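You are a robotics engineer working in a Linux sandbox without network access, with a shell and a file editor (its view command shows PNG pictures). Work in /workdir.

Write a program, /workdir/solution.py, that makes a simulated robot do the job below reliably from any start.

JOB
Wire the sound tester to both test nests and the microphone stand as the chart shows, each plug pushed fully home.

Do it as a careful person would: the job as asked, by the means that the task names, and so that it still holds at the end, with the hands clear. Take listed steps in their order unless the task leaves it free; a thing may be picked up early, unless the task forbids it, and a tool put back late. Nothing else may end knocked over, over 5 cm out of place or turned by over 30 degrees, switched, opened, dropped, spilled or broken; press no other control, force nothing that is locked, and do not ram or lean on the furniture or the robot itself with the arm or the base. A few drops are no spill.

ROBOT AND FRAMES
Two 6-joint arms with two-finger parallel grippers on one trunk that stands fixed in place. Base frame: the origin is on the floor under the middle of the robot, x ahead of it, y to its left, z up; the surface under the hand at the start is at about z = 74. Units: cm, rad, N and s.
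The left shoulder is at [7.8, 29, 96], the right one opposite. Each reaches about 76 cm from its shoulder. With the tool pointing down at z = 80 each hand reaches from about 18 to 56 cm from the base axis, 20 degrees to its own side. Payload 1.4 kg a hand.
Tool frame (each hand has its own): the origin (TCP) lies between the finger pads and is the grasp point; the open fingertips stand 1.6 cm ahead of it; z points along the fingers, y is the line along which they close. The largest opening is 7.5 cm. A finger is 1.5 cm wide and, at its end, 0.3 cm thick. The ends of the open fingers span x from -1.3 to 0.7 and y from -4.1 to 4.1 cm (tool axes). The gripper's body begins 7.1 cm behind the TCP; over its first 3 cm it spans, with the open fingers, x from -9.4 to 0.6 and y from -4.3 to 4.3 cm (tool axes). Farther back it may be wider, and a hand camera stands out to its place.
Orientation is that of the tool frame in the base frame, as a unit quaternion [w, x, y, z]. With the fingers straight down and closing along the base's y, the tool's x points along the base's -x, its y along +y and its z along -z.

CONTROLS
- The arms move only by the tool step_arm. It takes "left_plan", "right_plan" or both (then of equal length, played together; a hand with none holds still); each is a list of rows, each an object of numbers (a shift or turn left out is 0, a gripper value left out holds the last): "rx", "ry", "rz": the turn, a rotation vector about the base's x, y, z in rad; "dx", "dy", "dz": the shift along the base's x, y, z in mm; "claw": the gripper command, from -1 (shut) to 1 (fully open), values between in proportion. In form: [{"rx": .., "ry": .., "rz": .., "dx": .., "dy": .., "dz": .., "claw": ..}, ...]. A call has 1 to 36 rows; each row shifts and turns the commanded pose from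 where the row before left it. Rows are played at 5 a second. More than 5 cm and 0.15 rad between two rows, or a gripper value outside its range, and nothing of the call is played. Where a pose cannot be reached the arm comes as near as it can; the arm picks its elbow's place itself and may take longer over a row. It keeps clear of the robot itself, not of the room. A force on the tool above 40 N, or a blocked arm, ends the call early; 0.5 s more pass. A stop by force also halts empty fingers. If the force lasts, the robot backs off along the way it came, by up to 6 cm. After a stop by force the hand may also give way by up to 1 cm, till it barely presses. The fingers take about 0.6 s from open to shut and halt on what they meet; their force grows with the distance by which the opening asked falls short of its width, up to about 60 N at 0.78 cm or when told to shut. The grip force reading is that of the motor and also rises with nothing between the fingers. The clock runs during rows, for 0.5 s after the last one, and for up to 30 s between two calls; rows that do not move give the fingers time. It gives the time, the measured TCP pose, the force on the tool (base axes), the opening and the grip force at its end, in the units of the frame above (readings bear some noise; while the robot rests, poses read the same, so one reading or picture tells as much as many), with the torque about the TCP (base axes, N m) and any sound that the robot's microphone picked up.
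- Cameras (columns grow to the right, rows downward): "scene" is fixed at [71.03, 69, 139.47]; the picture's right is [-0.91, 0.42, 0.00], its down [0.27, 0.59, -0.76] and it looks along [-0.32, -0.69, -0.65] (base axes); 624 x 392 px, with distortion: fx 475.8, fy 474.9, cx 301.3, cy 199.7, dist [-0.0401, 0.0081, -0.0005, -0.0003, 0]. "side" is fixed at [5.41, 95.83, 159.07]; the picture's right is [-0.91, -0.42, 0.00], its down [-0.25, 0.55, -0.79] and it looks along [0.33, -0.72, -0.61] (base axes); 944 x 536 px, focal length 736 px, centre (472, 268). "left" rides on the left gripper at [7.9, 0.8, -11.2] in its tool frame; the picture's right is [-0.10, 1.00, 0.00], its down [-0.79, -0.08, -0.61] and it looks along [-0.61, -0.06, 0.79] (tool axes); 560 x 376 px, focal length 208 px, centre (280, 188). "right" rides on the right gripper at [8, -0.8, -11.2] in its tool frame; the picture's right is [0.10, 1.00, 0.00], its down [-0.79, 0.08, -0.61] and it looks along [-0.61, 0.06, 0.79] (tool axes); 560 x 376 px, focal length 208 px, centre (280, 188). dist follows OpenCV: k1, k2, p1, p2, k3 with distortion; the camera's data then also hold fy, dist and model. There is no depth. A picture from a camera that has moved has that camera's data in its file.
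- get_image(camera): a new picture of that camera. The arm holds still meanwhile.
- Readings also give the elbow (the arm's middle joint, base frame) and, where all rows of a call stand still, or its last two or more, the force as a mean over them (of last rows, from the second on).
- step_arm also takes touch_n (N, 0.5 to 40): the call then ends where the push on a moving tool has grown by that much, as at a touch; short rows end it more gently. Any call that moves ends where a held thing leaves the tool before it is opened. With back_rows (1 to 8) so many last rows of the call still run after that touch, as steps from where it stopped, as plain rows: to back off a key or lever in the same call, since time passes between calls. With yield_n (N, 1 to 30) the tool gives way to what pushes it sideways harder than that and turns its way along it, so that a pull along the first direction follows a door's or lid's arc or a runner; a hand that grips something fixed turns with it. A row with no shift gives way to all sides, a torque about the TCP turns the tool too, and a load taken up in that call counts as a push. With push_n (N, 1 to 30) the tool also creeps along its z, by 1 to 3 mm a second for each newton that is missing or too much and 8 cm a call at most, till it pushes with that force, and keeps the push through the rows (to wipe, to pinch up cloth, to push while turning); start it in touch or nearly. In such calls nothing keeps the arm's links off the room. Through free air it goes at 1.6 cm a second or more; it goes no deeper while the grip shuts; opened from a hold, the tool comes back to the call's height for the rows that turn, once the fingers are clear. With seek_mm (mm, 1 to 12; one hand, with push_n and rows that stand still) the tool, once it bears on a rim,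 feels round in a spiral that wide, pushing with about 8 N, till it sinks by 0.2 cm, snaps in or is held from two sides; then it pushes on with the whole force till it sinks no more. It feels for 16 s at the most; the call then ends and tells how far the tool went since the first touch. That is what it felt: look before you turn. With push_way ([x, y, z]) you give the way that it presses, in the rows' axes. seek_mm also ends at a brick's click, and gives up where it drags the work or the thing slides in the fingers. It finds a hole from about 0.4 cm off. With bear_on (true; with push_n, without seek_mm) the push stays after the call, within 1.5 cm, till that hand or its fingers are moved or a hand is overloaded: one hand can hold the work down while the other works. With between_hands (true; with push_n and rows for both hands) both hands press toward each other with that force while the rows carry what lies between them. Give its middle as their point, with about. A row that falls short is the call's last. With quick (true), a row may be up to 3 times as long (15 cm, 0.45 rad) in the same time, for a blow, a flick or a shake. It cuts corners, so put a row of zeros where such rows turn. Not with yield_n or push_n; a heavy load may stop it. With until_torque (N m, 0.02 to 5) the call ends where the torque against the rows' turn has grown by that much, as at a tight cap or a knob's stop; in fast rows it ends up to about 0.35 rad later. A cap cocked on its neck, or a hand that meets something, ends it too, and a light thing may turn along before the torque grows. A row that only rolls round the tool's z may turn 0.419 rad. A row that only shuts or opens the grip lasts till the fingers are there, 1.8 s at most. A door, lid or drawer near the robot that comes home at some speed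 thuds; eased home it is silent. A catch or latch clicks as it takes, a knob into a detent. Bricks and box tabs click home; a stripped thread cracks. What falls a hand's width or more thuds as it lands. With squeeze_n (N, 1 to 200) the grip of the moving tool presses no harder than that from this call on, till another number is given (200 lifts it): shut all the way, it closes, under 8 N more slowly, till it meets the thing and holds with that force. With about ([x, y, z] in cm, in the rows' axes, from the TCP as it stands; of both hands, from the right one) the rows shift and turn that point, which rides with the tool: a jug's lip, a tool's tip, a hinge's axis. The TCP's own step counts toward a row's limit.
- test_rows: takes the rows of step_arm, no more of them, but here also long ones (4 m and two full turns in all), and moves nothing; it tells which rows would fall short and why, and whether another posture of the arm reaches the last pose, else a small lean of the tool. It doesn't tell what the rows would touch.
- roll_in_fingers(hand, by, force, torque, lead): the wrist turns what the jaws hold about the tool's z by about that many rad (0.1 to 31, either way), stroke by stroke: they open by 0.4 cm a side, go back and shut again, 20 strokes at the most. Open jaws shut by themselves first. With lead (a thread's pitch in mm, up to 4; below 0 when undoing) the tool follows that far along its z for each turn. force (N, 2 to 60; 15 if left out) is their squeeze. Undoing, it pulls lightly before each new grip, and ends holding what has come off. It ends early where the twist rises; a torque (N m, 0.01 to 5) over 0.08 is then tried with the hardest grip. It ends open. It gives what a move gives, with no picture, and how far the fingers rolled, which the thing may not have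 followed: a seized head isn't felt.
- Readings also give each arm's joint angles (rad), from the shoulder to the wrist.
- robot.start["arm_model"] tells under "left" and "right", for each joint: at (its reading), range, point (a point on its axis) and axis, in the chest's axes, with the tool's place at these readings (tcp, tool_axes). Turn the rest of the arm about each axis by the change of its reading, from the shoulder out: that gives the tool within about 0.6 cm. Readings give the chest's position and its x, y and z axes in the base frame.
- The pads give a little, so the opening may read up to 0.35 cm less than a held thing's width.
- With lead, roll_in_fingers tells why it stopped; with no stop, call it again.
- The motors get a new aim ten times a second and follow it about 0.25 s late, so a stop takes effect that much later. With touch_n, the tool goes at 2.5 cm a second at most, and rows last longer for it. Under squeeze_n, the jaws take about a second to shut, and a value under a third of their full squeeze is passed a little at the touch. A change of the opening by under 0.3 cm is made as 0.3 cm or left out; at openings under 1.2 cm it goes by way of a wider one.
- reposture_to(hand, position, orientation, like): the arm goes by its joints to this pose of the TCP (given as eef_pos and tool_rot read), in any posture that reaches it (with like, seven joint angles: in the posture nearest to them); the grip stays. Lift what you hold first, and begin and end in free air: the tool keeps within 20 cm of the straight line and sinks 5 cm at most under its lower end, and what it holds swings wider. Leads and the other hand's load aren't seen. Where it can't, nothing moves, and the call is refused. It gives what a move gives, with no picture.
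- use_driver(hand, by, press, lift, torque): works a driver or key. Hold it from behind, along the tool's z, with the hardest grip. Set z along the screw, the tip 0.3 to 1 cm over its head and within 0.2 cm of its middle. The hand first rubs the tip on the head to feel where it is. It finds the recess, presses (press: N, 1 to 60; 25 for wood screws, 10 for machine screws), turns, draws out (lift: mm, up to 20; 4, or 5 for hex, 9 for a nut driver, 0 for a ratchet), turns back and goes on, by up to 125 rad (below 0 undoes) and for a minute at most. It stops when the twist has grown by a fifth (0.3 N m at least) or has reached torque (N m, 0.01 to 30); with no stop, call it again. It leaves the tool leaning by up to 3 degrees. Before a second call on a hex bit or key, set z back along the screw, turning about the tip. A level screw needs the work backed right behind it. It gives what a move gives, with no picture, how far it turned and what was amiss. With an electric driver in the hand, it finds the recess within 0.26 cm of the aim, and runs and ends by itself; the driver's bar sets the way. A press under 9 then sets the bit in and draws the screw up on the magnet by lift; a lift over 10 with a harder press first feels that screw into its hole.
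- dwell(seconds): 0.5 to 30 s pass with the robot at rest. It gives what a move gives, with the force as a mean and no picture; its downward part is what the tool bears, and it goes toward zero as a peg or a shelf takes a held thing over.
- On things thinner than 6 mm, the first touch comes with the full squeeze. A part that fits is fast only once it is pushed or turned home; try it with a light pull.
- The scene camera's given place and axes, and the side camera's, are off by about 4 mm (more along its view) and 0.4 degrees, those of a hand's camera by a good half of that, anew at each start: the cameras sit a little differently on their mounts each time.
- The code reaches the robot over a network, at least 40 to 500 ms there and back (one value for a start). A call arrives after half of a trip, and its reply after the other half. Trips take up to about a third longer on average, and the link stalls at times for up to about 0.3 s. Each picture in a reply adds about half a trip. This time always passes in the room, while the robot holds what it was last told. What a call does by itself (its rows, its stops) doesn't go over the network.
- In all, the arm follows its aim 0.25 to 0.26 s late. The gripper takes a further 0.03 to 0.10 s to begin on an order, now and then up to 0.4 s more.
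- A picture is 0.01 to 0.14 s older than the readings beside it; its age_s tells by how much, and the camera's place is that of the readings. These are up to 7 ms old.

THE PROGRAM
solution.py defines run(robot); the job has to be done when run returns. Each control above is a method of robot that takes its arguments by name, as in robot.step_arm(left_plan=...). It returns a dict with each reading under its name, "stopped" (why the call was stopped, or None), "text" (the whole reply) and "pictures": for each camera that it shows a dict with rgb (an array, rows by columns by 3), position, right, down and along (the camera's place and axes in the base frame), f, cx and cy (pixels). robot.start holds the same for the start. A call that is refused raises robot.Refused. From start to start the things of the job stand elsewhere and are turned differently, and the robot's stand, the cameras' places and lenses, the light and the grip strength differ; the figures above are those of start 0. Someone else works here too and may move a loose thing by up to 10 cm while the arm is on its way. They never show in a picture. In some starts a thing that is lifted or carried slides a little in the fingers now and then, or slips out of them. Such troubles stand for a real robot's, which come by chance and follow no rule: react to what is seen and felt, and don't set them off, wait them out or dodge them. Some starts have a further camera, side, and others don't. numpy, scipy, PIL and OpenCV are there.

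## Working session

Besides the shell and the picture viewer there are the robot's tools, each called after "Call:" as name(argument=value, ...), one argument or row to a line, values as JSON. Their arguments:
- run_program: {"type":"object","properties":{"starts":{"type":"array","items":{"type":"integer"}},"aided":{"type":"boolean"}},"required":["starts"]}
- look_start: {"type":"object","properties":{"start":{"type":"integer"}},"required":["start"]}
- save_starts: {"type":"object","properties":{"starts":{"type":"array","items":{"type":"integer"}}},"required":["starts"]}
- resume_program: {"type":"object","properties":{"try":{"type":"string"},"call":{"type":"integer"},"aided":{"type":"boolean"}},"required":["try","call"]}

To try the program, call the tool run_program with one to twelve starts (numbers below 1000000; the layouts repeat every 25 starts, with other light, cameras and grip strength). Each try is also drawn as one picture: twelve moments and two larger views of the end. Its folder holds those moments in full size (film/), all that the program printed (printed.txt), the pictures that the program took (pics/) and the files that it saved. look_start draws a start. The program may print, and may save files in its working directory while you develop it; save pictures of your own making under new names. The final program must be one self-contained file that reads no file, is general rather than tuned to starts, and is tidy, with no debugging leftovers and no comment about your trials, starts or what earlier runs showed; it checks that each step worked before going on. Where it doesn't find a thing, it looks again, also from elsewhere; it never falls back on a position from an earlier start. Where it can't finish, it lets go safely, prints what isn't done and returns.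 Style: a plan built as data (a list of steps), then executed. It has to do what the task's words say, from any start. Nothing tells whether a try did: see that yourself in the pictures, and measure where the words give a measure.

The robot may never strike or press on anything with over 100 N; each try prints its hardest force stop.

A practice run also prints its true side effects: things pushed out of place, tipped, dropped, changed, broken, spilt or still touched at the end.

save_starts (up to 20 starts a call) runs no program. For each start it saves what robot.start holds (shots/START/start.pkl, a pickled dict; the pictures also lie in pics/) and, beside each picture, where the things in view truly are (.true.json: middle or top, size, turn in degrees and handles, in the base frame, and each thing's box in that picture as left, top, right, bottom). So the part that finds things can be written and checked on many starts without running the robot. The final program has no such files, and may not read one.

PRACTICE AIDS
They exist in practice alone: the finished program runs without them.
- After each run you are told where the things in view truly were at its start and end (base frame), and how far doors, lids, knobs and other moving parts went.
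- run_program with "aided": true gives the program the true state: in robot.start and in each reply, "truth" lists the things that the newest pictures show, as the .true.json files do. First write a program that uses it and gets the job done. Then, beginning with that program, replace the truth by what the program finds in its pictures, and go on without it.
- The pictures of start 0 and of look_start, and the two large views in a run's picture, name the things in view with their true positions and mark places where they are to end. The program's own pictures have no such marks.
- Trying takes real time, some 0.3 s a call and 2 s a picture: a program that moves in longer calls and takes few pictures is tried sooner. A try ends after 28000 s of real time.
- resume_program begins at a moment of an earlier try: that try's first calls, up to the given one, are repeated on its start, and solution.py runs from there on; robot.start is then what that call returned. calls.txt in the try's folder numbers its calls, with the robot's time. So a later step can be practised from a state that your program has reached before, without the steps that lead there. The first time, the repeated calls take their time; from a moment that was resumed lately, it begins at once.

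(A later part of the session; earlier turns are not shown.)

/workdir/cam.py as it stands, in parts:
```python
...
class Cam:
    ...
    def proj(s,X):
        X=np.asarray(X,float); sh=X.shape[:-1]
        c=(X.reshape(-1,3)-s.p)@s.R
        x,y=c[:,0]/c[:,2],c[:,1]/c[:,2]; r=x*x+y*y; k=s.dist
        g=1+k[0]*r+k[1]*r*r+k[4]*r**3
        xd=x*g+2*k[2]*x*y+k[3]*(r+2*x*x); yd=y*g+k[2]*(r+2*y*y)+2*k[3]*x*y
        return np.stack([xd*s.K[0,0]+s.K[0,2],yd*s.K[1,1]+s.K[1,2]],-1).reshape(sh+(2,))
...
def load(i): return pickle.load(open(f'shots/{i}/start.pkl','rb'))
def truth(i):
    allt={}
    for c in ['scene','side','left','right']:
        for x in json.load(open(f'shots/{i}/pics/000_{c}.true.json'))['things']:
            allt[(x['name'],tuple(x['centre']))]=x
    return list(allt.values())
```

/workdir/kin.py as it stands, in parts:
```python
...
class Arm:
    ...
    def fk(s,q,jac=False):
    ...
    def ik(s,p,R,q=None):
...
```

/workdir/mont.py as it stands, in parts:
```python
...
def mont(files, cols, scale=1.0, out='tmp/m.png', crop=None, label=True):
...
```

View /workdir/tmp/m.png

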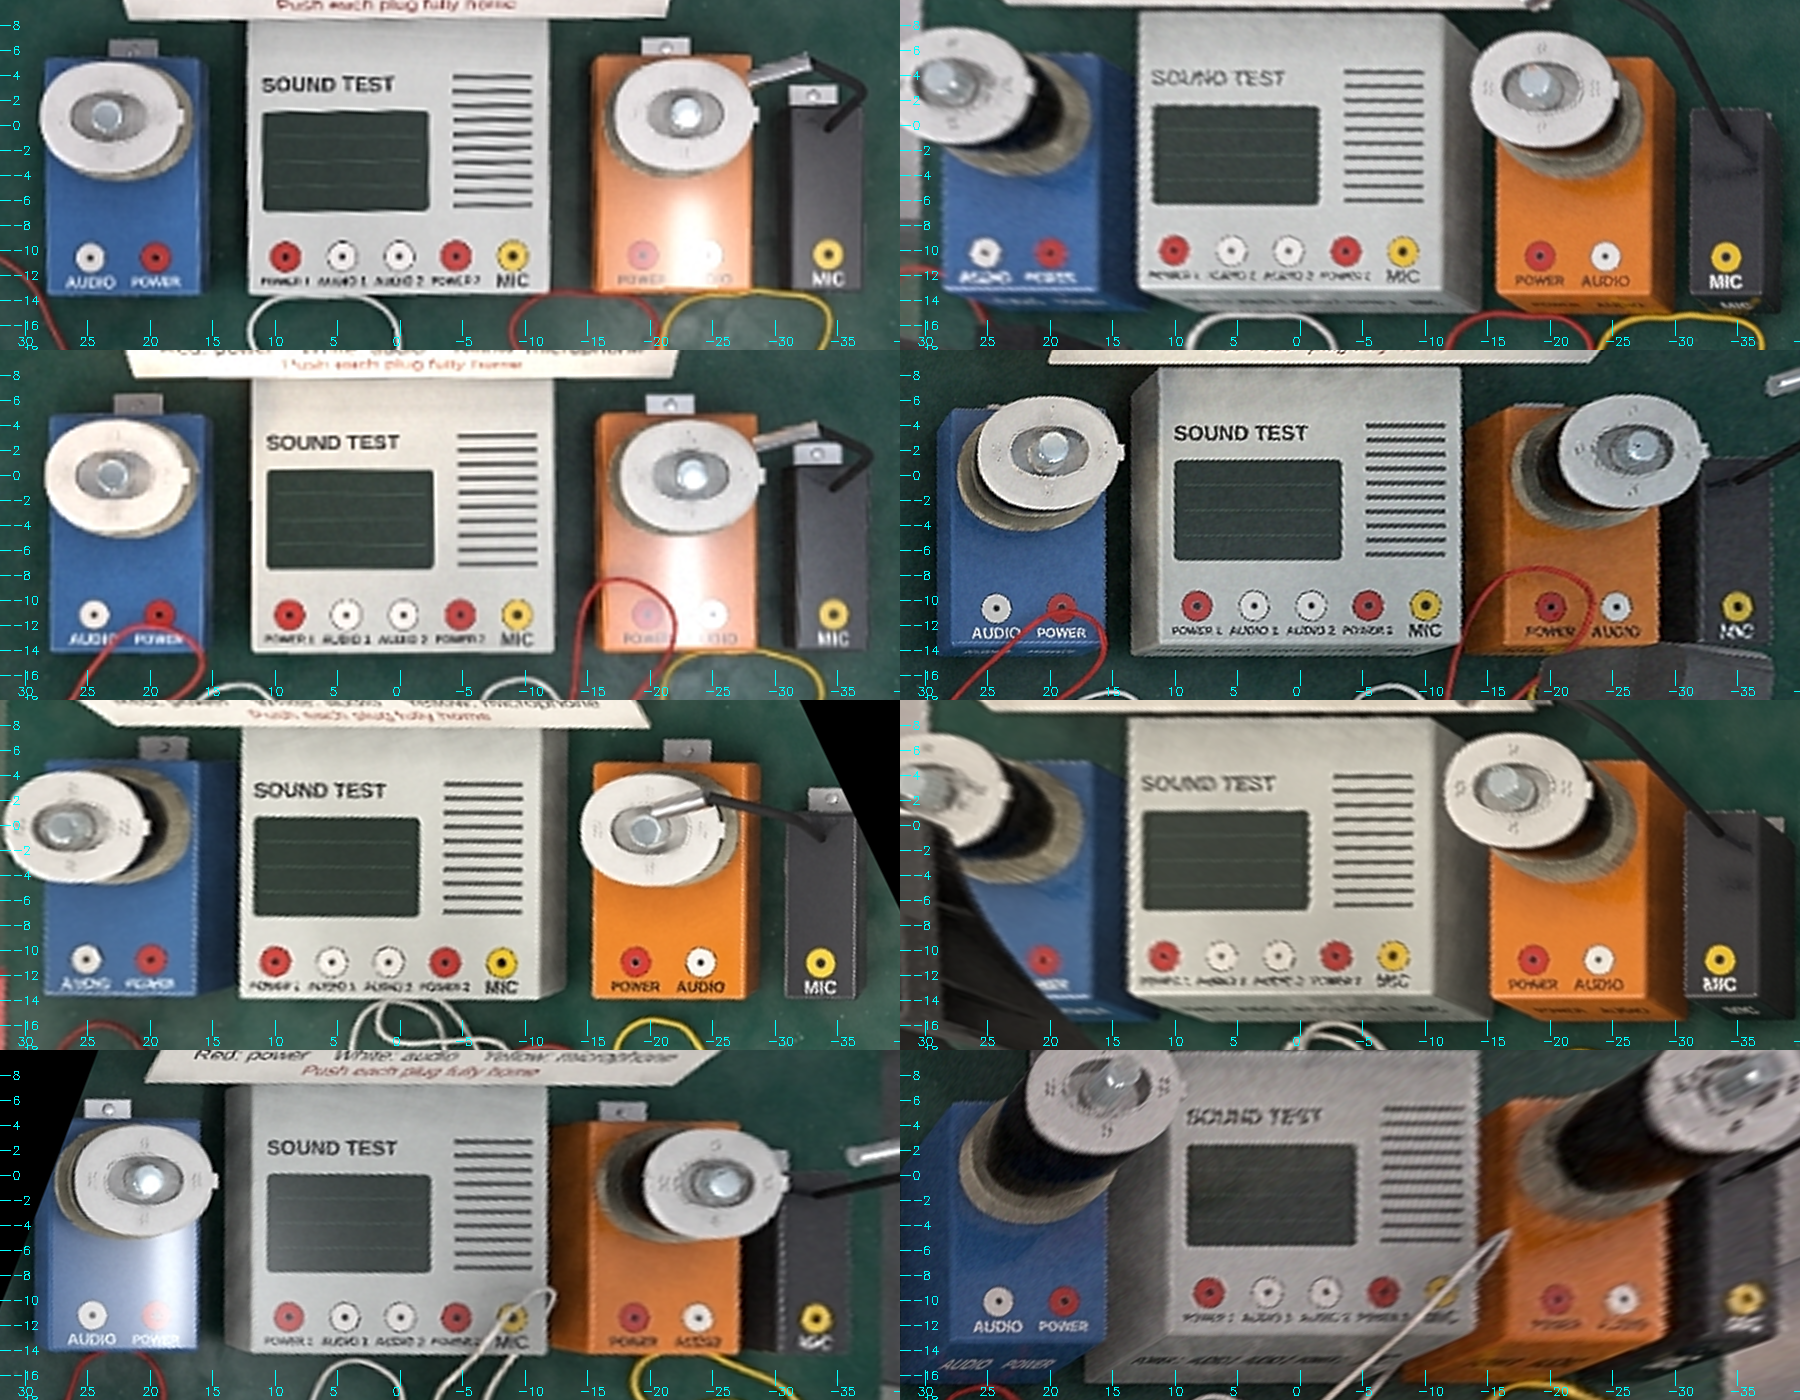

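```bash
cd /workdir; mkdir -p exp; cat > exp/lib.py <<'E'
import numpy as np, cv2, pickle, time, os
from scipy.spatial.transform import Rotation as Rot
np.set_printoptions(precision=2,suppress=True,linewidth=200)
def rv(v): return Rot.from_rotvec(v).as_matrix()
def logr(R): return Rot.from_matrix(R).as_rotvec()
def quat(q): return Rot.from_quat([q[1],q[2],q[3],q[0]]).as_matrix()
DOWN=np.diag([-1.,1,-1])
def tool(yaw,pitch): return rv([0,0,np.radians(yaw)])@rv([0,-np.radians(pitch),0])@DOWN
class Bot:
    def __init__(s,robot):
        s.r=robot; s.last=robot.start; s.log=[]
        s.cmd={h:s.pose(h) for h in ('left','right')}
    def pose(s,h): return np.array(s.last[h+'_eef_pos']),quat(s.last[h+'_tool_rot'])
    def rec(s,tag,r):
        s.last=r; s.log.append((tag,r,{h:(c[0].copy(),c[1].copy()) for h,c in s.cmd.items()})); return r
    def show(s,h,tag=''):
        p,R=s.pose(h); r=s.last
        print(tag,h,'t',r['time'],'p',p,'err',p-s.cmd[h][0],'rot',np.degrees(logr(R@s.cmd[h][1].T)),'F',r[h+'_force'],'op',r[h+'_opening'],r[h+'_finger_force'],r['stopped'])
    def move(s,speed=2.0,rot=0.12,claw=None,hold=0,**kw):
        T={h:kw.pop(h) for h in ('left','right') if h in kw}
        n=1
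        for h,(p,R) in T.items():
            n=max(n,int(np.ceil(np.linalg.norm(np.array(p)-s.cmd[h][0])/speed)),int(np.ceil(np.linalg.norm(logr(R@s.cmd[h][1].T))/rot)))
        n=min(n,36-hold); plans={}
        for h,(p,R) in T.items():
            d=(np.array(p)-s.cmd[h][0])*10/n; w=logr(R@s.cmd[h][1].T)/n
            row=dict(dx=d[0],dy=d[1],dz=d[2],rx=w[0],ry=w[1],rz=w[2]); row={k:float(v) for k,v in row.items()}
            if claw is not None: row['claw']=claw
            plans[h+'_plan']=[row]*n+[{'dx':0.}]*hold; s.cmd[h]=(np.array(p,float),R)
        return s.rec('move',s.r.step_arm(**plans,**kw))
    def grip(s,h,claw,n=4,**kw):
        return s.rec('grip',s.r.step_arm(**{h+'_plan':[{'claw':claw}]*n},**kw))
    def pic(s,c):
        r=s.r.get_image(camera=c); m=dict(s.last); m.update(r); return s.rec('pic',m)
    def save(s): pickle.dump(s.log,open('log.pkl','wb'))
E
cat > exp/e1.py <<'E'
def run(robot):
    b=Bot(robot); print(os.getcwd(), os.path.exists('/workdir/kin.py'))
    t0=time.time()
    L=[(35,25,92,0,0),(40,15,88,0,30),(45,20,90,0,55),(48,10,86,0,55),(50,28,85,0,55),(45,30,88,-50,30),(40,35,90,-70,0),(30,20,84,0,0),(28,20,84,0,-30),(28,20,84,40,-30),(28,20,84,-40,-30),(35,20,92,80,0),(35,25,92,0,0)]
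    for i,(x,y,z,yaw,pt) in enumerate(L):
        r=b.move(left=((x,y+3,z),tool(yaw,pt)),right=((x,-y+3,z),tool(-yaw,pt)))
        if i==0: print(r['text']); print(r.keys(), r['pictures'].keys())
        b.show('left');b.show('right'); print(time.time()-t0)
        for c in ['left','right']+(['scene'] if i in (3,8) else []):
            r=b.pic(c)
            if i==0: print(robot.get_image(camera=c)['text'])
    for d in [.1,.1,.1,.1,.1,-.1,-.1,-.1,-.1,-.1,-.1,-.1,-.1]:
        b.move(left=(b.cmd['left'][0]+[d,0,0],b.cmd['left'][1]),right=(b.cmd['right'][0]+[0,d,0],b.cmd['right'][1])); b.show('left');b.show('right')
    b.save()
E
cat exp/lib.py exp/e1.py > solution.py
```

```text
(no output)
```

Call:
run_program(
  starts=[0],
  aided=true,
)

```text
start 0: the program ran to its end; ended at 48 s after 56 calls; force stops 0; side effects: none; picture: runs/003_start0/film.png
truly, at the start (base frame, cm): red lead middle [47.4, 26.9, 74.2]; red plug middle [43.3, 34.8, 74.6], turned -114.0 degrees; red plug middle [41.2, 30.0, 74.6], turned -114.0 degrees; white lead middle [43.8, 11.9, 74.3]; white plug middle [33.8, 14.7, 74.6], turned -97.0 degrees; white plug middle [33.2, 9.6, 74.6], turned -97.0 degrees; white lead middle [42.6, -4.9, 74.3]; white plug middle [34.3, 2.8, 74.6], turned -120.0 degrees; white plug middle [31.7, -1.6, 74.6], turned -120.0 degrees; red lead middle [35.0, -3.7, 74.7]; red plug middle [24.2, -3.9, 74.6], turned -74.0 degrees; red plug middle [25.6, -8.9, 74.6], turned -74.0 degrees; yellow lead middle [39.5, -29.4, 74.3]; yellow plug middle [31.2, -20.4, 74.7], turned -125.0 degrees; yellow plug middle [28.2, -24.6, 74.7], turned -125.0 degrees; test speaker middle [63.8, -16.0, 80.6], turned -90.0 degrees
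truly, at the end (base frame, cm): red lead middle [47.4, 26.9, 74.2]; red plug middle [43.3, 34.8, 74.6], turned -114.0 degrees; red plug middle [41.2, 30.0, 74.6], turned -114.0 degrees; white lead middle [43.8, 11.9, 74.3]; white plug middle [33.8, 14.7, 74.6], turned -97.0 degrees; white plug middle [33.2, 9.6, 74.6], turned -97.0 degrees; white lead middle [42.6, -4.9, 74.3]; white plug middle [34.3, 2.8, 74.6], turned -120.0 degrees; white plug middle [31.7, -1.6, 74.6], turned -120.0 degrees; red lead middle [35.0, -3.7, 74.7]; red plug middle [24.2, -3.9, 74.6], turned -74.0 degrees; red plug middle [25.6, -8.9, 74.6], turned -74.0 degrees; yellow lead middle [39.5, -29.4, 74.3]; yellow plug middle [31.2, -20.4, 74.7], turned -125.0 degrees; yellow plug middle [28.2, -24.6, 74.7], turned -125.0 degrees; test speaker middle [63.8, 28.0, 80.6], turned -90.0 degrees
 0.46 -0.57 -0.34] F [-3.5, -1.3, -1.8] op 7.51 0.1 None
 left t 40.0 p [35.23 27.77 91.77] err [-0.17 -0.23 -0.23] rot [-0.34 -0.34  0.69] F [-3.0, 0.1, -1.1] op 7.51 0.1 None
 right t 40.0 p [ 34.78 -21.63  91.83] err [-0.22 -0.03 -0.17] rot [ 0.46 -0.57 -0.34] F [-3.9, -0.8, -1.6] op 7.51 0.0 None
 left t 40.9 p [35.24 27.79 91.72] err [-0.26 -0.21 -0.28] rot [-0.34 -0.34  0.69] F [-3.4, -0.6, -1.2] op 7.51 0.1 None
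 right t 40.9 p [ 34.74 -21.59  91.83] err [-0.26 -0.09 -0.17] rot [ 0.46 -0.57 -0.23] F [-2.5, -1.4, -1.3] op 7.51 0.1 None
 left t 41.7 p [35.31 27.78 91.74] err [-0.09 -0.22 -0.26] rot [-0.34 -0.34  0.69] F [-1.8, 0.5, -1.2] op 7.51 0.1 None
 right t 41.7 p [ 34.74 -21.59  91.83] err [-0.26  0.01 -0.17] rot [ 0.46 -0.57 -0.23] F [-2.7, -2.0, -0.7] op 7.51 0.2 None
 left t 42.5 p [35.31 27.79 91.74] err [ 0.01 -0.21 -0.26] rot [-0.34 -0.34  0.69] F [-2.0, -0.4, 0.1] op 7.51 0.1 None
 right t 42.5 p [ 34.74 -21.61  91.83] err [-0.26  0.09 -0.17] rot [ 0.46 -0.57 -0.23] F [-3.0, -1.5, -0.1] op 7.51 0.1 None
 left t 43.4 p [35.31 27.77 91.73] err [ 0.11 -0.23 -0.27] rot [-0.34 -0.34  0.69] F [-0.6, 0.8, -0.4] op 7.51 0.1 None
 right t 43.4 p [ 34.75 -21.62  91.83] err [-0.25  0.18 -0.17] rot [ 0.46 -0.57 -0.23] F [-3.5, -1.2, -0.6] op 7.51 0.2 None
 left t 44.2 p [35.31 27.77 91.73] err [ 0.21 -0.23 -0.27] rot [-0.34 -0.34  0.69] F [-0.3, -0.6, 0.1] op 7.51 0.1 None
 right t 44.2 p [ 34.77 -21.68  91.82] err [-0.23  0.22 -0.18] rot [ 0.46 -0.57 -0.46] F [-2.9, -1.1, -0.9] op 7.51 0.0 None
 left t 45.0 p [35.31 27.77 91.73] err [ 0.31 -0.23 -0.27] rot [-0.34 -0.34  0.69] F [0.3, 0.5, 0.3] op 7.51 0.0 None
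 right t 45.0 p [ 34.79 -21.76  91.83] err [-0.21  0.24 -0.17] rot [ 0.46 -0.57 -0.46] F [-2.4, -0.7, -1.1] op 7.51 0.0 None
 left t 45.9 p [35.3  27.75 91.73] err [ 0.4  -0.25 -0.27] rot [-0.34 -0.34  0.57] F [1.3, 0.0, 0.0] op 7.51 0.0 None
 right t 45.9 p [ 34.77 -21.8   91.84] err [-0.23  0.3  -0.16] rot [ 0.46 -0.57 -0.46] F [-3.7, -1.1, -1.8] op 7.51 0.0 None
 left t 46.7 p [35.3  27.76 91.73] err [ 0.5  -0.24 -0.27] rot [-0.34 -0.34  0.57] F [1.9, -1.3, 0.7] op 7.51 0.0 None
 right t 46.7 p [ 34.77 -21.82  91.84] err [-0.23  0.38 -0.16] rot [ 0.46 -0.57 -0.34] F [-2.6, -0.4, -1.3] op 7.51 0.1 None
 left t 47.6 p [35.22 27.78 91.65] err [ 0.52 -0.22 -0.35] rot [-0.34 -0.34  0.69] F [2.3, 1.3, 0.7] op 7.51 0.0 None
 right t 47.6 p [ 34.79 -21.86  91.83] err [-0.21  0.44 -0.17] rot [ 0.46 -0.57 -0.23] F [-0.9, 0.5, -1.3] op 7.51 0.0 None
```

```bash
cd /workdir; ls runs/003_start0 runs/003_start0/pics | head -30; head -c 7000 runs/003_start0/printed.txt | grep -v "^left_\|^right_\|^chest"; head -5 runs/003_start0/calls.txt
```

```text
runs/003_start0:
calls.txt
film
film.png
log.pkl
pics
printed.txt
solution.py

runs/003_start0/pics:
000_left.json
000_left.png
000_right.json
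000_right.png
000_scene.json
000_scene.png
000_side.json
000_side.png
002_left.json
002_left.png
003_left.json
003_left.png
004_right.json
004_right.png
005_right.json
005_right.png
008_left.json
008_left.png
009_right.json
009_right.png
/workdir/runs/003_start0 True
time: 2.5
left joints allow a turn about the tool's z of: [2.269, -2.094]
right joints allow a turn about the tool's z of: [1.92, -2.443]
dict_keys(['stopped', 'text', 'time', 'left_eef_pos', 'left_tool_rot', 'left_force', 'left_ft_torque', 'left_opening', 'left_finger_force', 'left_joint angles', 'left_elbow', 'right_eef_pos', 'right_tool_rot', 'right_force', 'right_ft_torque', 'right_opening', 'right_finger_force', 'right_joint angles', 'right_elbow', "left joints allow a turn about the tool's z of", "right joints allow a turn about the tool's z of", 'chest position', 'chest axes', 'truth', 'pictures']) dict_keys([])
 left t 2.5 p [35.13 27.82 92.76] err [ 0.13 -0.18  0.76] rot [ 0.46 -0.8   0.46] F [1.1, -0.3, 1.0] op 7.51 0.2 None
 right t 2.5 p [ 34.86 -21.91  92.06] err [-0.14  0.09  0.06] rot [-0.57  0.46 -0.46] F [2.4, 1.2, 0.4] op 7.51 0.1 None
1.6051642894744873
taken
taken
 left t 5.0 p [39.13 17.96 87.43] err [-0.87 -0.04 -0.57] rot [ 0.5   3.51 -1.41] F [2.7, -1.4, -0.3] op 7.51 0.0 None
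 right t 5.0 p [ 39.28 -12.13  87.85] err [-0.72 -0.13 -0.15] rot [-0.3   3.04  1.11] F [1.1, 0.5, 1.0] op 7.51 0.0 None
4.7111828327178955
 left t 6.8 p [44.1  22.75 88.75] err [-0.9  -0.25 -1.25] rot [0.09 4.33 0.57] F [2.5, -1.8, -0.1] op 7.51 0.1 None
 right t 6.8 p [ 43.89 -16.71  88.59] err [-1.11  0.29 -1.41] rot [-0.36  4.43  0.2 ] F [1.7, 2.3, -0.6] op 7.51 0.1 None
6.899133205413818
 left t 9.0 p [47.24 13.47 85.57] err [-0.76  0.47 -0.43] rot [ 0.84  1.66 -1.11] F [-1.9, 1.3, 0.8] op 7.51 0.0 None
 right t 9.0 p [47.63 -7.39 86.1 ] err [-0.37 -0.39  0.1 ] rot [-0.12  0.74  0.97] F [-3.0, -2.5, 1.1] op 7.51 0.0 None
9.314927816390991
 left t 12.3 p [49.67 31.   84.58] err [-0.33  0.   -0.42] rot [-0.08  1.36  1.64] F [0.3, -1.0, 0.7] op 7.51 0.1 None
 right t 12.3 p [ 49.58 -25.08  84.  ] err [-0.42 -0.08 -1.  ] rot [-0.39  1.87 -1.24] F [3.4, 1.1, -3.1] op 7.51 0.0 None
13.029407501220703
 left t 15.2 p [45.05 32.95 88.11] err [ 0.05 -0.05  0.11] rot [ 0.66 -0.61  1.09] F [-2.9, -0.7, -1.6] op 7.51 0.1 None
 right t 15.2 p [ 44.87 -26.64  88.07] err [-0.13  0.36  0.07] rot [-0.42 -0.93 -0.9 ] F [-4.5, 0.2, 0.7] op 7.51 0.0 None
15.63671588897705
 left t 17.4 p [40.07 37.63 89.85] err [ 0.07 -0.37 -0.15] rot [-1.72 -1.45  2.02] F [-2.4, 0.1, -1.0] op 7.51 0.1 None
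 right t 17.4 p [ 40.03 -31.52  89.94] err [ 0.03  0.48 -0.06] rot [ 2.   -1.26 -1.6 ] F [-3.6, -1.1, -1.7] op 7.51 0.2 None
18.60143494606018
 left t 20.6 p [29.83 23.23 83.65] err [-0.17  0.23 -0.35] rot [ 0.    1.83 -2.86] F [3.1, 0.0, -0.6] op 7.51 0.0 None
 right t 20.6 p [ 29.62 -17.29  83.51] err [-0.38 -0.29 -0.49] rot [-0.11  1.95  2.75] F [3.5, 1.1, -0.3] op 7.51 0.0 None
21.93085551261902
 left t 22.6 p [28.36 22.83 83.51] err [ 0.36 -0.17 -0.49] rot [ 0.89 -2.59 -0.24] F [-3.9, 0.6, 0.6] op 7.51 0.0 None
 right t 22.6 p [ 28.47 -16.84  83.55] err [ 0.47  0.16 -0.45] rot [-0.38 -2.93  0.34] F [-2.7, -0.6, 0.4] op 7.51 0.1 None
24.136675119400024
 left t 25.0 p [27.45 23.24 83.74] err [-0.55  0.24 -0.26] rot [ 0.46  1.42 -2.68] F [3.4, 0.4, 0.0] op 7.51 0.1 None
 right t 25.0 p [ 27.28 -17.29  83.59] err [-0.72 -0.29 -0.41] rot [-0.94  1.59  2.58] F [3.4, 0.8, -0.8] op 7.51 0.0 None
27.093189477920532
 left t 28.4 p [27.82 22.6  83.87] err [-0.18 -0.4  -0.13] rot [-0.31  0.24  2.52] F [1.6, 0.2, 0.8] op 7.51 0.0 None
 right t 28.4 p [ 27.94 -16.47  84.01] err [-0.06  0.53  0.01] rot [ 0.97 -0.94 -2.61] F [-2.5, -1.5, 0.2] op 7.51 0.0 None
30.398430585861206
 left t 33.0 p [34.76 22.76 91.72] err [-0.24 -0.24 -0.28] rot [-0.53  1.35 -2.91] F [2.9, -0.4, 0.1] op 7.51 0.0 None
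 right t 33.0 p [ 34.61 -16.73  91.61] err [-0.39  0.27 -0.39] rot [0.43 1.58 2.75] F [3.5, 1.2, 2.5] op 7.51 0.1 None
34.50557899475098
 left t 36.3 p [34.82 27.63 91.76] err [-0.18 -0.37 -0.24] rot [-0.34 -0.34  2.75] F [-3.5, -0.1, -0.7] op 7.51 0.2 None
 right t 36.3 p [ 34.73 -21.63  91.87] err [-0.27  0.37 -0.13] rot [ 0.46 -0.57 -2.41] F [-3.3, 0.1, -1.8] op 7.51 0.1 None
37.84162735939026
 left t 37.5 p [34.89 27.78 91.77] err [-0.21 -0.22 -0.23] rot [-0.34 -0.34  0.69] F [-3.5, 0.3, -2.4] op 7.51 0.2 None
 right t 37.5 p [ 34.72 -21.72  91.85] err [-0.28  0.18 -0.15] rot [ 0.46 -0.57 -0.46] F [-3.5, -1.5, -1.9] op 7.51 0.0 None
 left t 38.3 p [35.   27.79 91.79] err [-0.2  -0.21 -0.21] rot [-0.34 -0.34  0.69] F [-3.3, 0.2, -1.8] op 7.51 0.1 None
 right t 38.3 p [ 34.75 -21.68  91.85] err [-0.25  0.12 -0.15] rot [ 0.46 -0.57 -0.34] F [-3.0, -0.5, -0.1] op 7.51 0.1 None
 left t 39.1 p [35.1  27.79 91.76] err [-0.2  -0.21 -0.24] rot [-0.34 -0.34  0.69] F [-3.6, 0.5, -0.4] op 7.51 0.1 None
 right t 39.1 p [ 34.76 -21.64  91.84] err [-0.24  0.06 -0.16] rot [ 0.46 -0.57 -0.34] F [-3.5, -1.3, -1.8] op 7.51 0.1 None
 left t 40.0 p [35.23 27.77 91.77] err [-0.17 -0.23 -0.23] rot [-0.34 -0.34  0.69] F [-3.0, 0.1, -1.1] op 7.51 0.1 None
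 right t 40.0 p [ 34.78 -21.63  91.83] err [-0.22 -0.03 -0.17] rot [ 0.46 -0.57 -0.34] F [-3.9, -0.8, -1.6] op 7.51 0.0 None
 left t 40.9 p [35.24 27.79 91.72] err [-0.26 -0.21 -0.28] rot [-0.34 -0.34  0.69] F [-3.4, -0.6, -1.2] op 7.51 0.1 None
 right t 40.9 p [ 34.74 -21.59  91.83] err [-0.26 -0.09 -0.17] rot [ 0.46 -0.57 -0.23] F [-2.5, -1.4, -1.3] op 7.51 0.1 None
 left t 41.7 p [35.31 27.78 91.74] err [-0.09 -0.22 -0.26] rot [-0.34 -0.34  0.69] F [-1.8, 0.5, -1.2] op 7.51 0.1 None
 right t 41.7 p [ 34.74 -21.59  91.83] err [-0.26  0.01 -0.17] rot [ 0.46 -0.57 -0.23] F [-2.7, -2.0, -0.7] op 7.51 0.2 None
 left t 42.5 p [35.31 27.79 91.74] err [ 0.01 -0.21 -0.26] rot [-0.34 -0.34  0.69] F [-2.0, -0.4, 0.1] op 7.51 0.1 None
 right t 42.5 p [ 34.74 -21.61  91.83] err [-0.26  0.09 -0.17] rot [ 0.46 -0.57 -0.23] F [-3.0, -1.5, -0.1] op 7.51 0.1 None
 left t 43.4 p [35.31 27.77 91.73] err [ 0.11 -0.23 -0.27] rot [-0.34 -0.34  0.69] F [-0.6, 0.8, -0.4] op 7.51 0.1 None
 right t 43.4 p [ 34.75 -21.62  91.83] err [-0.25  0.18 -0.17] rot [ 0.46 -0.57 -0.23] F [-3.5, -1.2, -0.6] op 7.51 0.2 None
 left t 44.2 p [35.31 27.77 91.73] err [ 0.21 -0.23 -0.27] rot [-0.34 -0.34  0.69] F [-0.3, -0.6, 0.1] op 7.51 0.1 None
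 right t 44.2 p [ 34.77 -21.68  91.82] err [-0.23  0.22 -0.18] rot [ 0.46 -0.57 -0.46] F [-2.9, -1.1, -0.9] op 7.51 0.0 None
 left t 45.0 p [35.31 27.77 91.73] err [ 0.31 -0.23 -0.27] rot [-0.3
1 2.5 s step_arm
2 2.6 s get_image
3 2.8 s get_image
4 3.0 s get_image
5 3.2 s get_image
```

```bash
cd /workdir; cat > a1.py <<'E'
from cam import *; from mont import *
import sys
log=pickle.load(open('runs/003_start0/log.pkl','rb'))
SY=np.array([24.6,19.4,9,4.5,0,-4.5,-9,-19.4,-24.6,-34])
S=np.c_[np.full(10,53.),6+SY,np.full(10,78.)]
P=np.array([x['centre'] for x in truth(0) if 'plug' in x['name']])
ims=[]
for tag,r,cmd in log:
    if tag=='pic':
        for n,d in r['pictures'].items():
            if n!='left': continue
            c=Cam(d); im=d['rgb'][...,::-1].copy()
            for X in np.r_[S,P]:
                if (X-c.p)@c.R[:,2]>1:
                    u=c.proj(X); cv2.circle(im,tuple(np.round(u).astype(int).tolist()),2,(255,0,255),-1)
            ims.append(im)
mont(ims[:12],3)
E
python3 a1.py
```

```text
(no output)
```

View /workdir/tmp/m.png

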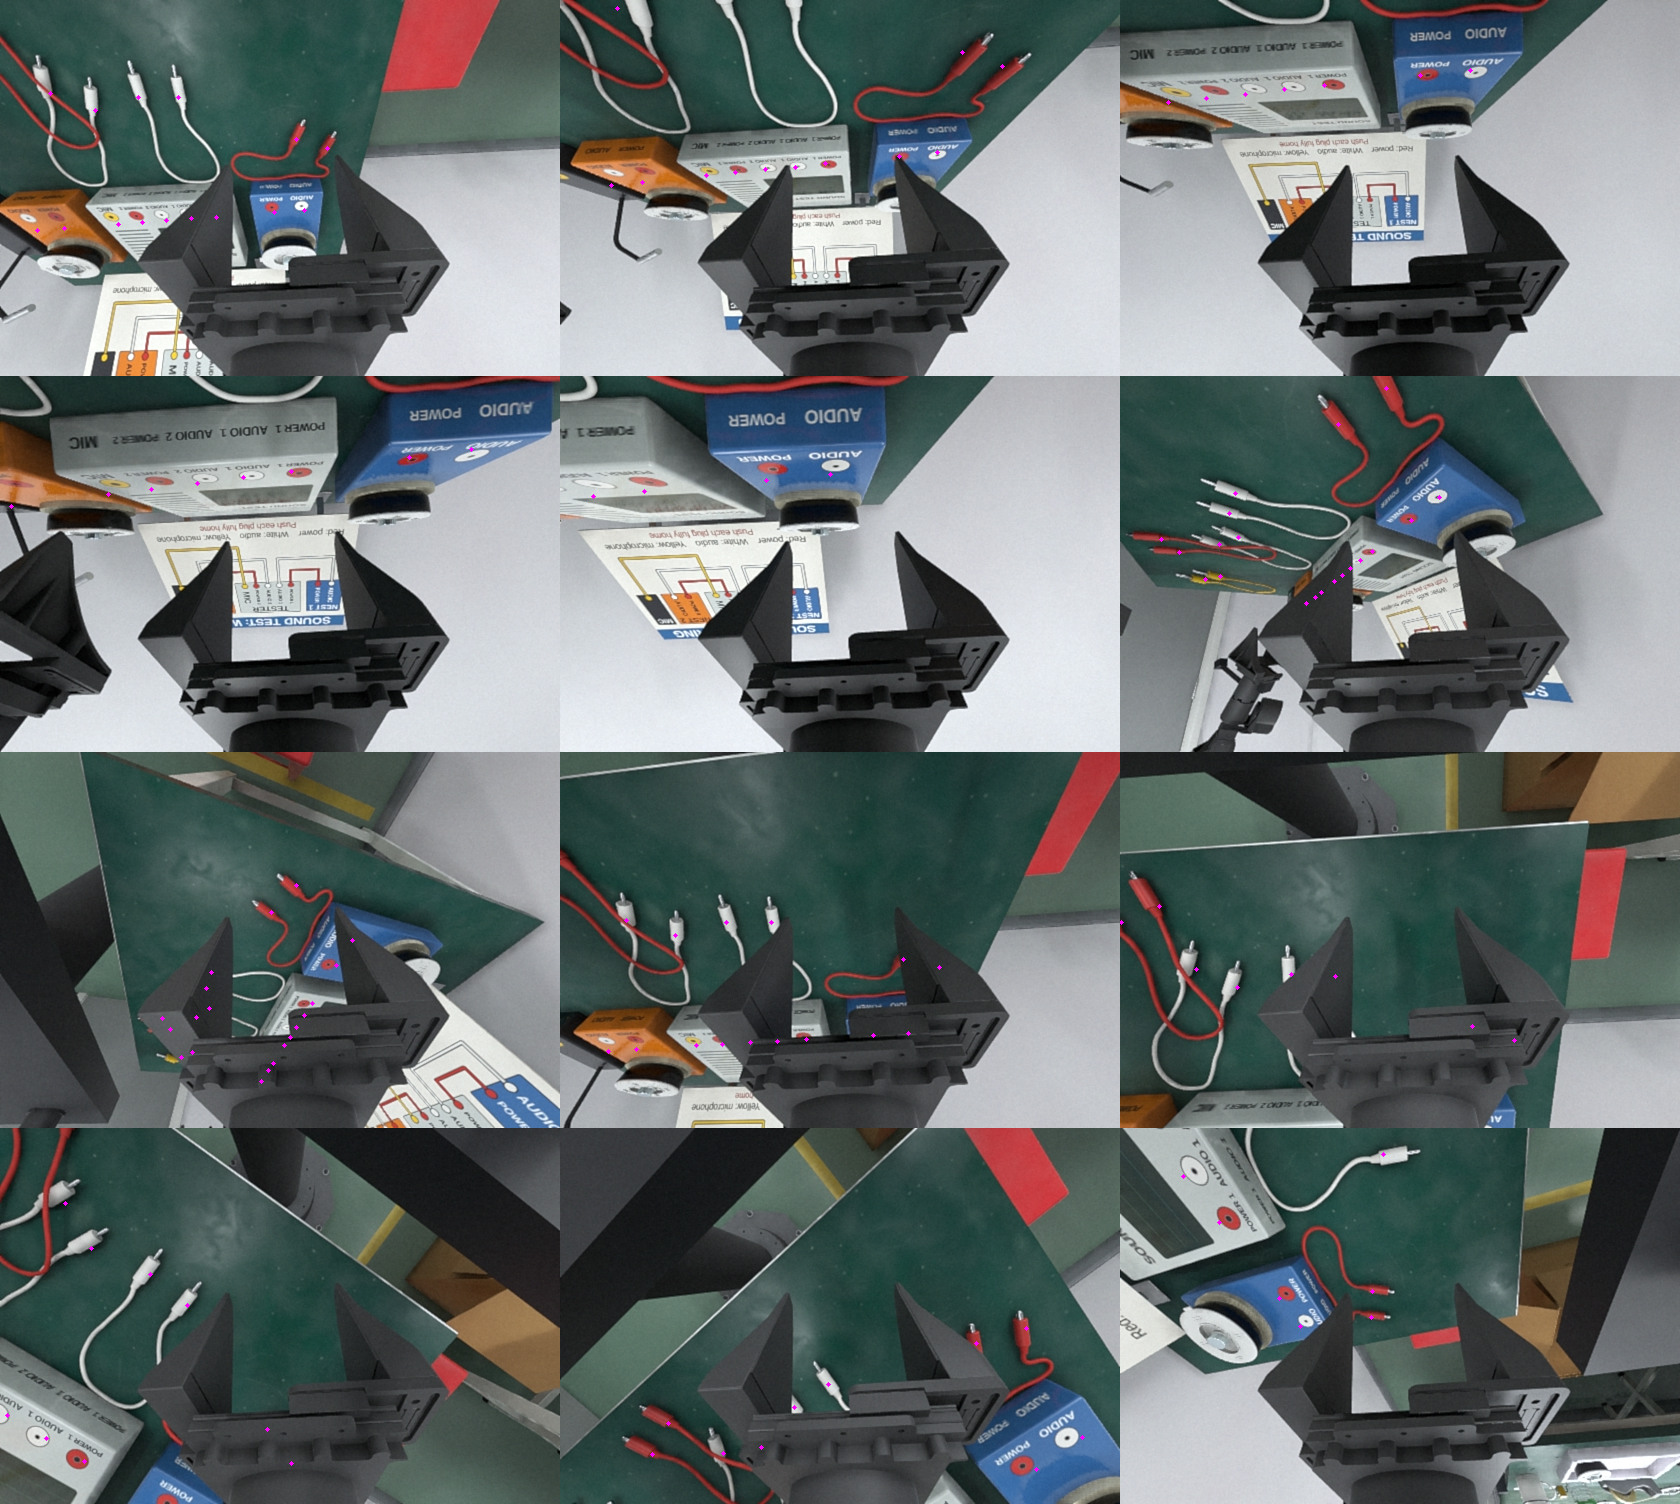

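```bash
cd /workdir; sed -n '/^class Arm/,/^DOWN/p' kin.py | head -n -1 > exp/arm.py; cat > exp/e2.py <<'E'
def run(robot):
    b=Bot(robot); st=robot.start
    A={h:Arm(st['arm_model'][h],np.array(st['chest position'])) for h in ('left','right')}
    def Q(h): return np.array(b.last[h+'_joint angles'])[[0,1,3,4,5,6]]
    P={'left':((44,20,90),tool(0,55)),'right':((30,-20,85),tool(0,-30))}
    b.move(hold=5,**P)
    r=robot.get_image(camera='left'); print(r.keys())
    q0={h:A[h].ik(np.array(P[h][0],float),P[h][1])[0] for h in P}
    print(q0)
    def go(d,hold=2):
        b.move(hold=hold,**{h:A[h].fk(q0[h]+d) for h in P})
        print('cmd',np.round(d*1000).astype(int),' | '.join('%s %s F %s'%(h[0],np.round((Q(h)-q0[h])*1000).astype(int),b.last[h+'_force']) for h in P))
    sg=np.array([1,1,1,1,1,1.])
    go(0*sg,5)
    for d in [10,20,30,40,50,40,30,20,10,0,-10,-20,-30,-40,-50,-50,-50]:
        go(sg*d/1000)
    for h in P:
        p,R=A[h].fk(Q(h)); print('fk err',p-b.pose(h)[0],np.degrees(logr(R@b.pose(h)[1].T)))
    for amp in [(40,-30,22,-16,12,-9,6,-4,2,0),(30,30,-22,-22,16,16,-11,-11,7,7,-4,-4,0)]:
      for off in [0,3,6,3,-2]:
        plans={}
        for h in P:
            rows=[]
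            for a in amp:
                p,R=A[h].fk(q0[h]+(a+off)/1000*sg); d=(p-b.cmd[h][0])*10; w=logr(R@b.cmd[h][1].T); b.cmd[h]=(p,R)
                rows.append(dict(zip(('dx','dy','dz','rx','ry','rz'),map(float,np.r_[d,w]))))
            plans[h+'_plan']=rows
        try: b.rec('d',robot.step_arm(quick=True,**plans))
        except Exception as e: print(e); return
        print('dither',off,' | '.join('%s %s'%(h[0],np.round((Q(h)-q0[h])*1000).astype(int)) for h in P))
    b.save()
E
cat exp/lib.py exp/arm.py exp/e2.py > solution.py
```

```text
(no output)
```

Call:
run_program(
  starts=[0,1],
  aided=true,
)

```text
start 0: the program ran to its end; ended at 56 s after 30 calls; force stops 0; side effects: none; picture: runs/004_start0/film.png
truly, at the start (base frame, cm): red lead middle [47.4, 26.9, 74.2]; red plug middle [43.3, 34.8, 74.6], turned -114.0 degrees; red plug middle [41.2, 30.0, 74.6], turned -114.0 degrees; white lead middle [43.8, 11.9, 74.3]; white plug middle [33.8, 14.7, 74.6], turned -97.0 degrees; white plug middle [33.2, 9.6, 74.6], turned -97.0 degrees; white lead middle [42.6, -4.9, 74.3]; white plug middle [34.3, 2.8, 74.6], turned -120.0 degrees; white plug middle [31.7, -1.6, 74.6], turned -120.0 degrees; red lead middle [35.0, -3.7, 74.7]; red plug middle [24.2, -3.9, 74.6], turned -74.0 degrees; red plug middle [25.6, -8.9, 74.6], turned -74.0 degrees; yellow lead middle [39.5, -29.4, 74.3]; yellow plug middle [31.2, -20.4, 74.7], turned -125.0 degrees; yellow plug middle [28.2, -24.6, 74.7], turned -125.0 degrees; test speaker middle [63.8, -16.0, 80.6], turned -90.0 degrees
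truly, at the end (base frame, cm): red lead middle [47.4, 26.9, 74.2]; red plug middle [43.3, 34.8, 74.6], turned -114.0 degrees; red plug middle [41.2, 30.0, 74.6], turned -114.0 degrees; white lead middle [43.8, 11.9, 74.3]; white plug middle [33.8, 14.7, 74.6], turned -97.0 degrees; white plug middle [33.2, 9.6, 74.6], turned -97.0 degrees; white lead middle [42.6, -4.9, 74.3]; white plug middle [34.3, 2.8, 74.6], turned -120.0 degrees; white plug middle [31.7, -1.6, 74.6], turned -120.0 degrees; red lead middle [35.0, -3.7, 74.7]; red plug middle [24.2, -3.9, 74.6], turned -74.0 degrees; red plug middle [25.6, -8.9, 74.6], turned -74.0 degrees; yellow lead middle [39.5, -29.4, 74.3]; yellow plug middle [31.2, -20.4, 74.7], turned -125.0 degrees; yellow plug middle [28.2, -24.6, 74.7], turned -125.0 degrees; test speaker middle [63.8, 28.0, 80.6], turned -90.0 degrees
 20 20] l [16  7  6 23  4 13] F [0.6, 0.5, 0.6] | r [14 -1  8  7 17 15] F [-0.3, -0.5, 0.4]
cmd [30 30 30 30 30 30] l [24 17 18 25 16 19] F [0.1, 1.1, 1.1] | r [21  8 22 14 20 20] F [-1.7, -0.7, 1.7]
cmd [40 40 40 40 40 40] l [37 31 25 25 34 31] F [1.1, 0.4, 1.5] | r [30 18 36 23 31 30] F [-1.8, -0.9, 0.9]
cmd [50 50 50 50 50 50] l [47 40 38 28 42 38] F [0.5, 0.4, 2.1] | r [41 27 42 33 45 41] F [-0.5, -0.8, 0.3]
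cmd [40 40 40 40 40 40] l [45 40 38 28 42 38] F [-0.6, 0.3, 0.5] | r [39 27 43 33 41 39] F [-1.7, -0.5, 0.0]
cmd [30 30 30 30 30 30] l [40 40 38 28 42 38] F [-0.5, -0.3, -0.6] | r [34 27 43 33 41 39] F [-3.3, 0.1, -0.7]
cmd [20 20 20 20 20 20] l [28 40 31 28 30 31] F [-0.8, -0.2, -2.3] | r [28 25 40 30 33 30] F [-1.9, 0.6, -0.5]
cmd [10 10 10 10 10 10] l [23 31 29 26 27 24] F [-0.2, -0.2, -2.0] | r [18 25 21 23 24 20] F [-0.5, -0.5, -1.0]
cmd [0 0 0 0 0 0] l [16 17 17 19 20 17] F [-0.6, 0.0, -1.0] | r [ 9 24 19 10 15  8] F [0.6, 0.7, -1.5]
cmd [-10 -10 -10 -10 -10 -10] l [-5  7  3 12 -1 -1] F [0.8, -0.3, -2.0] | r [-3 17  8  2 -1 -1] F [0.1, -0.5, -0.9]
cmd [-20 -20 -20 -20 -20 -20] l [-12  -2 -11   7 -10  -4] F [-0.5, -0.5, -1.6] | r [-12   8  -7  -5  -6 -10] F [-0.3, 0.2, -1.4]
cmd [-30 -30 -30 -30 -30 -30] l [-21  -9 -16  -9 -19 -16] F [-0.3, -1.3, -1.6] | r [-20  -8 -11 -19 -15 -20] F [0.9, 0.5, -1.9]
cmd [-40 -40 -40 -40 -40 -40] l [-33 -21 -20 -24 -29 -27] F [-1.2, -0.7, -2.3] | r [-31 -15 -27 -26 -22 -29] F [-0.9, 0.1, -1.9]
cmd [-50 -50 -50 -50 -50 -50] l [-40 -30 -29 -31 -36 -35] F [-0.1, -0.4, -2.6] | r [-43 -22 -35 -35 -37 -45] F [0.1, 0.7, -0.8]
cmd [-50 -50 -50 -50 -50 -50] l [-40 -30 -29 -31 -38 -35] F [-0.2, -1.1, -1.9] | r [-43 -22 -35 -35 -39 -45] F [0.1, 0.7, -1.5]
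cmd [-50 -50 -50 -50 -50 -50] l [-40 -30 -29 -31 -38 -35] F [-1.2, -0.7, -1.6] | r [-43 -22 -35 -35 -39 -45] F [0.6, 0.1, -1.6]
fk err [-0.01 -0.04 -0.03] [-0.06 -0.01 -0.04]
fk err [-0.   -0.    0.06] [ 0.1   0.06 -0.1 ]
dither 0 l [ 2 -9 -6 -3 -5 -8] | r [  4 -15   1 -11  -4  -3]
dither 3 l [ 4  7 10  5  6  6] | r [ 6  8 -4  5  8  6]
dither 6 l [ 7 12 10  9  9  8] | r [ 8  8 12 12 15  8]
dither 3 l [ 9 14 10  9 11 10] | r [ 8  8 12 12 13  8]
dither -2 l [ 2 14  8  7  4  3] | r [ 1  6  0 10  8  1]
dither 0 l [-3  7  3  0 -5 -4] | r [ 1  6 -2  9  3 -1]
dither 3 l [ 7 -4  1 11  8  6] | r [ 2 10  1  7  5  1]
dither 6 l [ 7 10 -2 12  8  6] | r [ 6 11  5 10 10  4]
dither 3 l [ 0  5 -6  9  4  5] | r [ 2 10  8  3  6 -1]
dither -2 l [-3 10 -1 -5 -1 -4] | r [-3  4  7 -7  1 -5]

start 1: the program ran to its end; ended at 65 s after 30 calls; force stops 0; side effects: none; picture: runs/004_start1/film.png
truly, at the start (base frame, cm): red lead middle [42.3, 16.6, 74.3]; red plug middle [35.3, 22.1, 74.6], turned -71.0 degrees; red plug middle [37.0, 17.2, 74.6], turned -71.0 degrees; white lead middle [39.3, 2.2, 74.3]; white plug middle [29.3, 5.1, 74.6], turned -95.0 degrees; white plug middle [28.9, -0.1, 74.6], turned -96.0 degrees; white lead middle [34.3, -0.9, 74.6]; white plug middle [23.6, -4.9, 74.6], turned -56.0 degrees; white plug middle [26.5, -9.2, 74.6], turned -56.0 degrees; red lead middle [36.9, -15.5, 74.3]; red plug middle [26.2, -15.1, 74.6], turned -78.0 degrees; red plug middle [27.2, -20.1, 74.6], turned -79.0 degrees; yellow lead middle [40.0, -32.2, 74.3]; yellow plug middle [29.3, -35.5, 74.7], turned -63.0 degrees; yellow plug middle [31.6, -40.1, 74.7], turned -63.0 degrees; test speaker middle [58.8, -26.0, 80.6], turned -90.0 degrees
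truly, at the end (base frame, cm): red lead middle [42.3, 16.6, 74.3]; red plug middle [35.3, 22.1, 74.6], turned -71.0 degrees; red plug middle [37.0, 17.2, 74.6], turned -71.0 degrees; white lead middle [39.3, 2.2, 74.3]; white plug middle [29.3, 5.1, 74.6], turned -95.0 degrees; white plug middle [28.9, -0.1, 74.6], turned -96.0 degrees; white lead middle [34.3, -0.9, 74.6]; white plug middle [23.6, -4.9, 74.6], turned -56.0 degrees; white plug middle [26.5, -9.2, 74.6], turned -56.0 degrees; red lead middle [36.9, -15.5, 74.3]; red plug middle [26.2, -15.1, 74.6], turned -78.0 degrees; red plug middle [27.2, -20.1, 74.6], turned -79.0 degrees; yellow lead middle [40.0, -32.2, 74.3]; yellow plug middle [29.3, -35.5, 74.7], turned -63.0 degrees; yellow plug middle [31.6, -40.1, 74.7], turned -63.0 degrees; test speaker middle [58.8, 18.0, 80.6], turned -90.0 degrees
d [20 20 20 20 20 20] l [12  7  9 11  8  8] F [0.8, 0.6, 0.8] | r [16 -3 13  2 13 15] F [-0.2, -0.4, 0.6]
cmd [30 30 30 30 30 30] l [18 14 19 12 12 17] F [-0.1, 0.5, 2.1] | r [27 10 20 14 20 23] F [0.0, 0.5, 2.0]
cmd [40 40 40 40 40 40] l [33 26 30 19 27 31] F [0.5, 0.2, 1.6] | r [37 17 35 21 31 34] F [-1.3, 0.6, 0.1]
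cmd [50 50 50 50 50 50] l [44 35 40 26 36 38] F [1.5, 1.6, 1.7] | r [44 31 39 33 41 44] F [-0.6, -0.2, 0.4]
cmd [40 40 40 40 40 40] l [40 35 40 26 36 38] F [-0.8, -0.4, 0.5] | r [41 31 39 33 40 44] F [-1.7, -0.7, -0.3]
cmd [30 30 30 30 30 30] l [37 35 40 25 36 38] F [-0.7, 0.0, -1.3] | r [37 29 39 33 40 43] F [-1.5, 0.8, 0.1]
cmd [20 20 20 20 20 20] l [30 35 40 25 33 26] F [0.4, 0.0, -1.3] | r [25 29 34 33 27 27] F [-1.7, 0.1, -0.9]
cmd [10 10 10 10 10 10] l [16 26 24 25 20 19] F [-0.4, -0.7, -2.2] | r [18 29 25 26 22 22] F [0.7, -0.4, -2.1]
cmd [0 0 0 0 0 0] l [11 16 17 18 17  8] F [-1.2, -1.1, -2.3] | r [ 8 22 13 14 13 13] F [-0.1, 0.7, -0.9]
cmd [-10 -10 -10 -10 -10 -10] l [ 0  7 14  2  7  1] F [0.0, -0.3, -2.2] | r [-3 10  9  2 -1  1] F [-0.3, 0.3, -1.4]
cmd [-20 -20 -20 -20 -20 -20] l [-14  -2   2  -9  -9 -13] F [-0.4, -1.3, -2.0] | r [-12   3  -3  -5  -9  -6] F [-0.1, 1.4, -1.3]
cmd [-30 -30 -30 -30 -30 -30] l [-24 -16  -7 -16 -23 -20] F [-0.2, 0.4, -1.2] | r [-24 -11 -10 -19 -18 -17] F [-0.7, 0.4, -2.0]
cmd [-40 -40 -40 -40 -40 -40] l [-33 -26 -17 -26 -28 -30] F [-0.1, -0.9, -1.2] | r [-33 -15 -24 -28 -30 -24] F [-1.5, -0.8, -1.9]
cmd [-50 -50 -50 -50 -50 -50] l [-42 -37 -26 -37 -35 -39] F [-0.3, -0.2, -2.6] | r [-41 -29 -31 -38 -41 -41] F [-0.3, 0.9, -1.7]
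cmd [-50 -50 -50 -50 -50 -50] l [-42 -37 -26 -37 -35 -39] F [0.0, -1.0, -1.8] | r [-41 -29 -31 -38 -41 -41] F [-0.1, 0.1, -1.7]
cmd [-50 -50 -50 -50 -50 -50] l [-42 -37 -26 -37 -35 -39] F [-0.4, -0.7, -2.0] | r [-41 -29 -31 -38 -41 -41] F [-0.3, -0.5, -1.8]
fk err [ 0.02 -0.01  0.1 ] [-0.01 -0.14  0.1 ]
fk err [0.   0.02 0.05] [-0.   -0.08  0.03]
dither 0 l [  2  -9  -2 -10  -7  -8] | r [  2 -15   0 -11  -6  -3]
dither 3 l [ 5  5 12  0  3  3] | r [6 3 7 5 6 8]
dither 6 l [ 9  9 12  5 12 10] | r [ 9  3 14  9 10 13]
dither 3 l [ 2 10 12  5 10  6] | r [ 8  3 13  9 10  9]
dither -2 l [-2  3 12  4  3  3] | r [1 3 7 9 5 6]
dither 0 l [ 0 -2  3 -2  1  1] | r [ 1  3  0  0 -1  1]
dither 3 l [ 5 -2 10  2  3  3] | r [ 4 11  0  5  3  8]
dither 6 l [ 7  7 10  2  7  8] | r [ 8 13  9  7  6  6]
dither 3 l [5 2 7 4 7 5] | r [ 4 10  9  5  3  6]
dither -2 l [-2 -4  0 -3  0 -2] | r [ 1  4  6 -2 -1  2]
```

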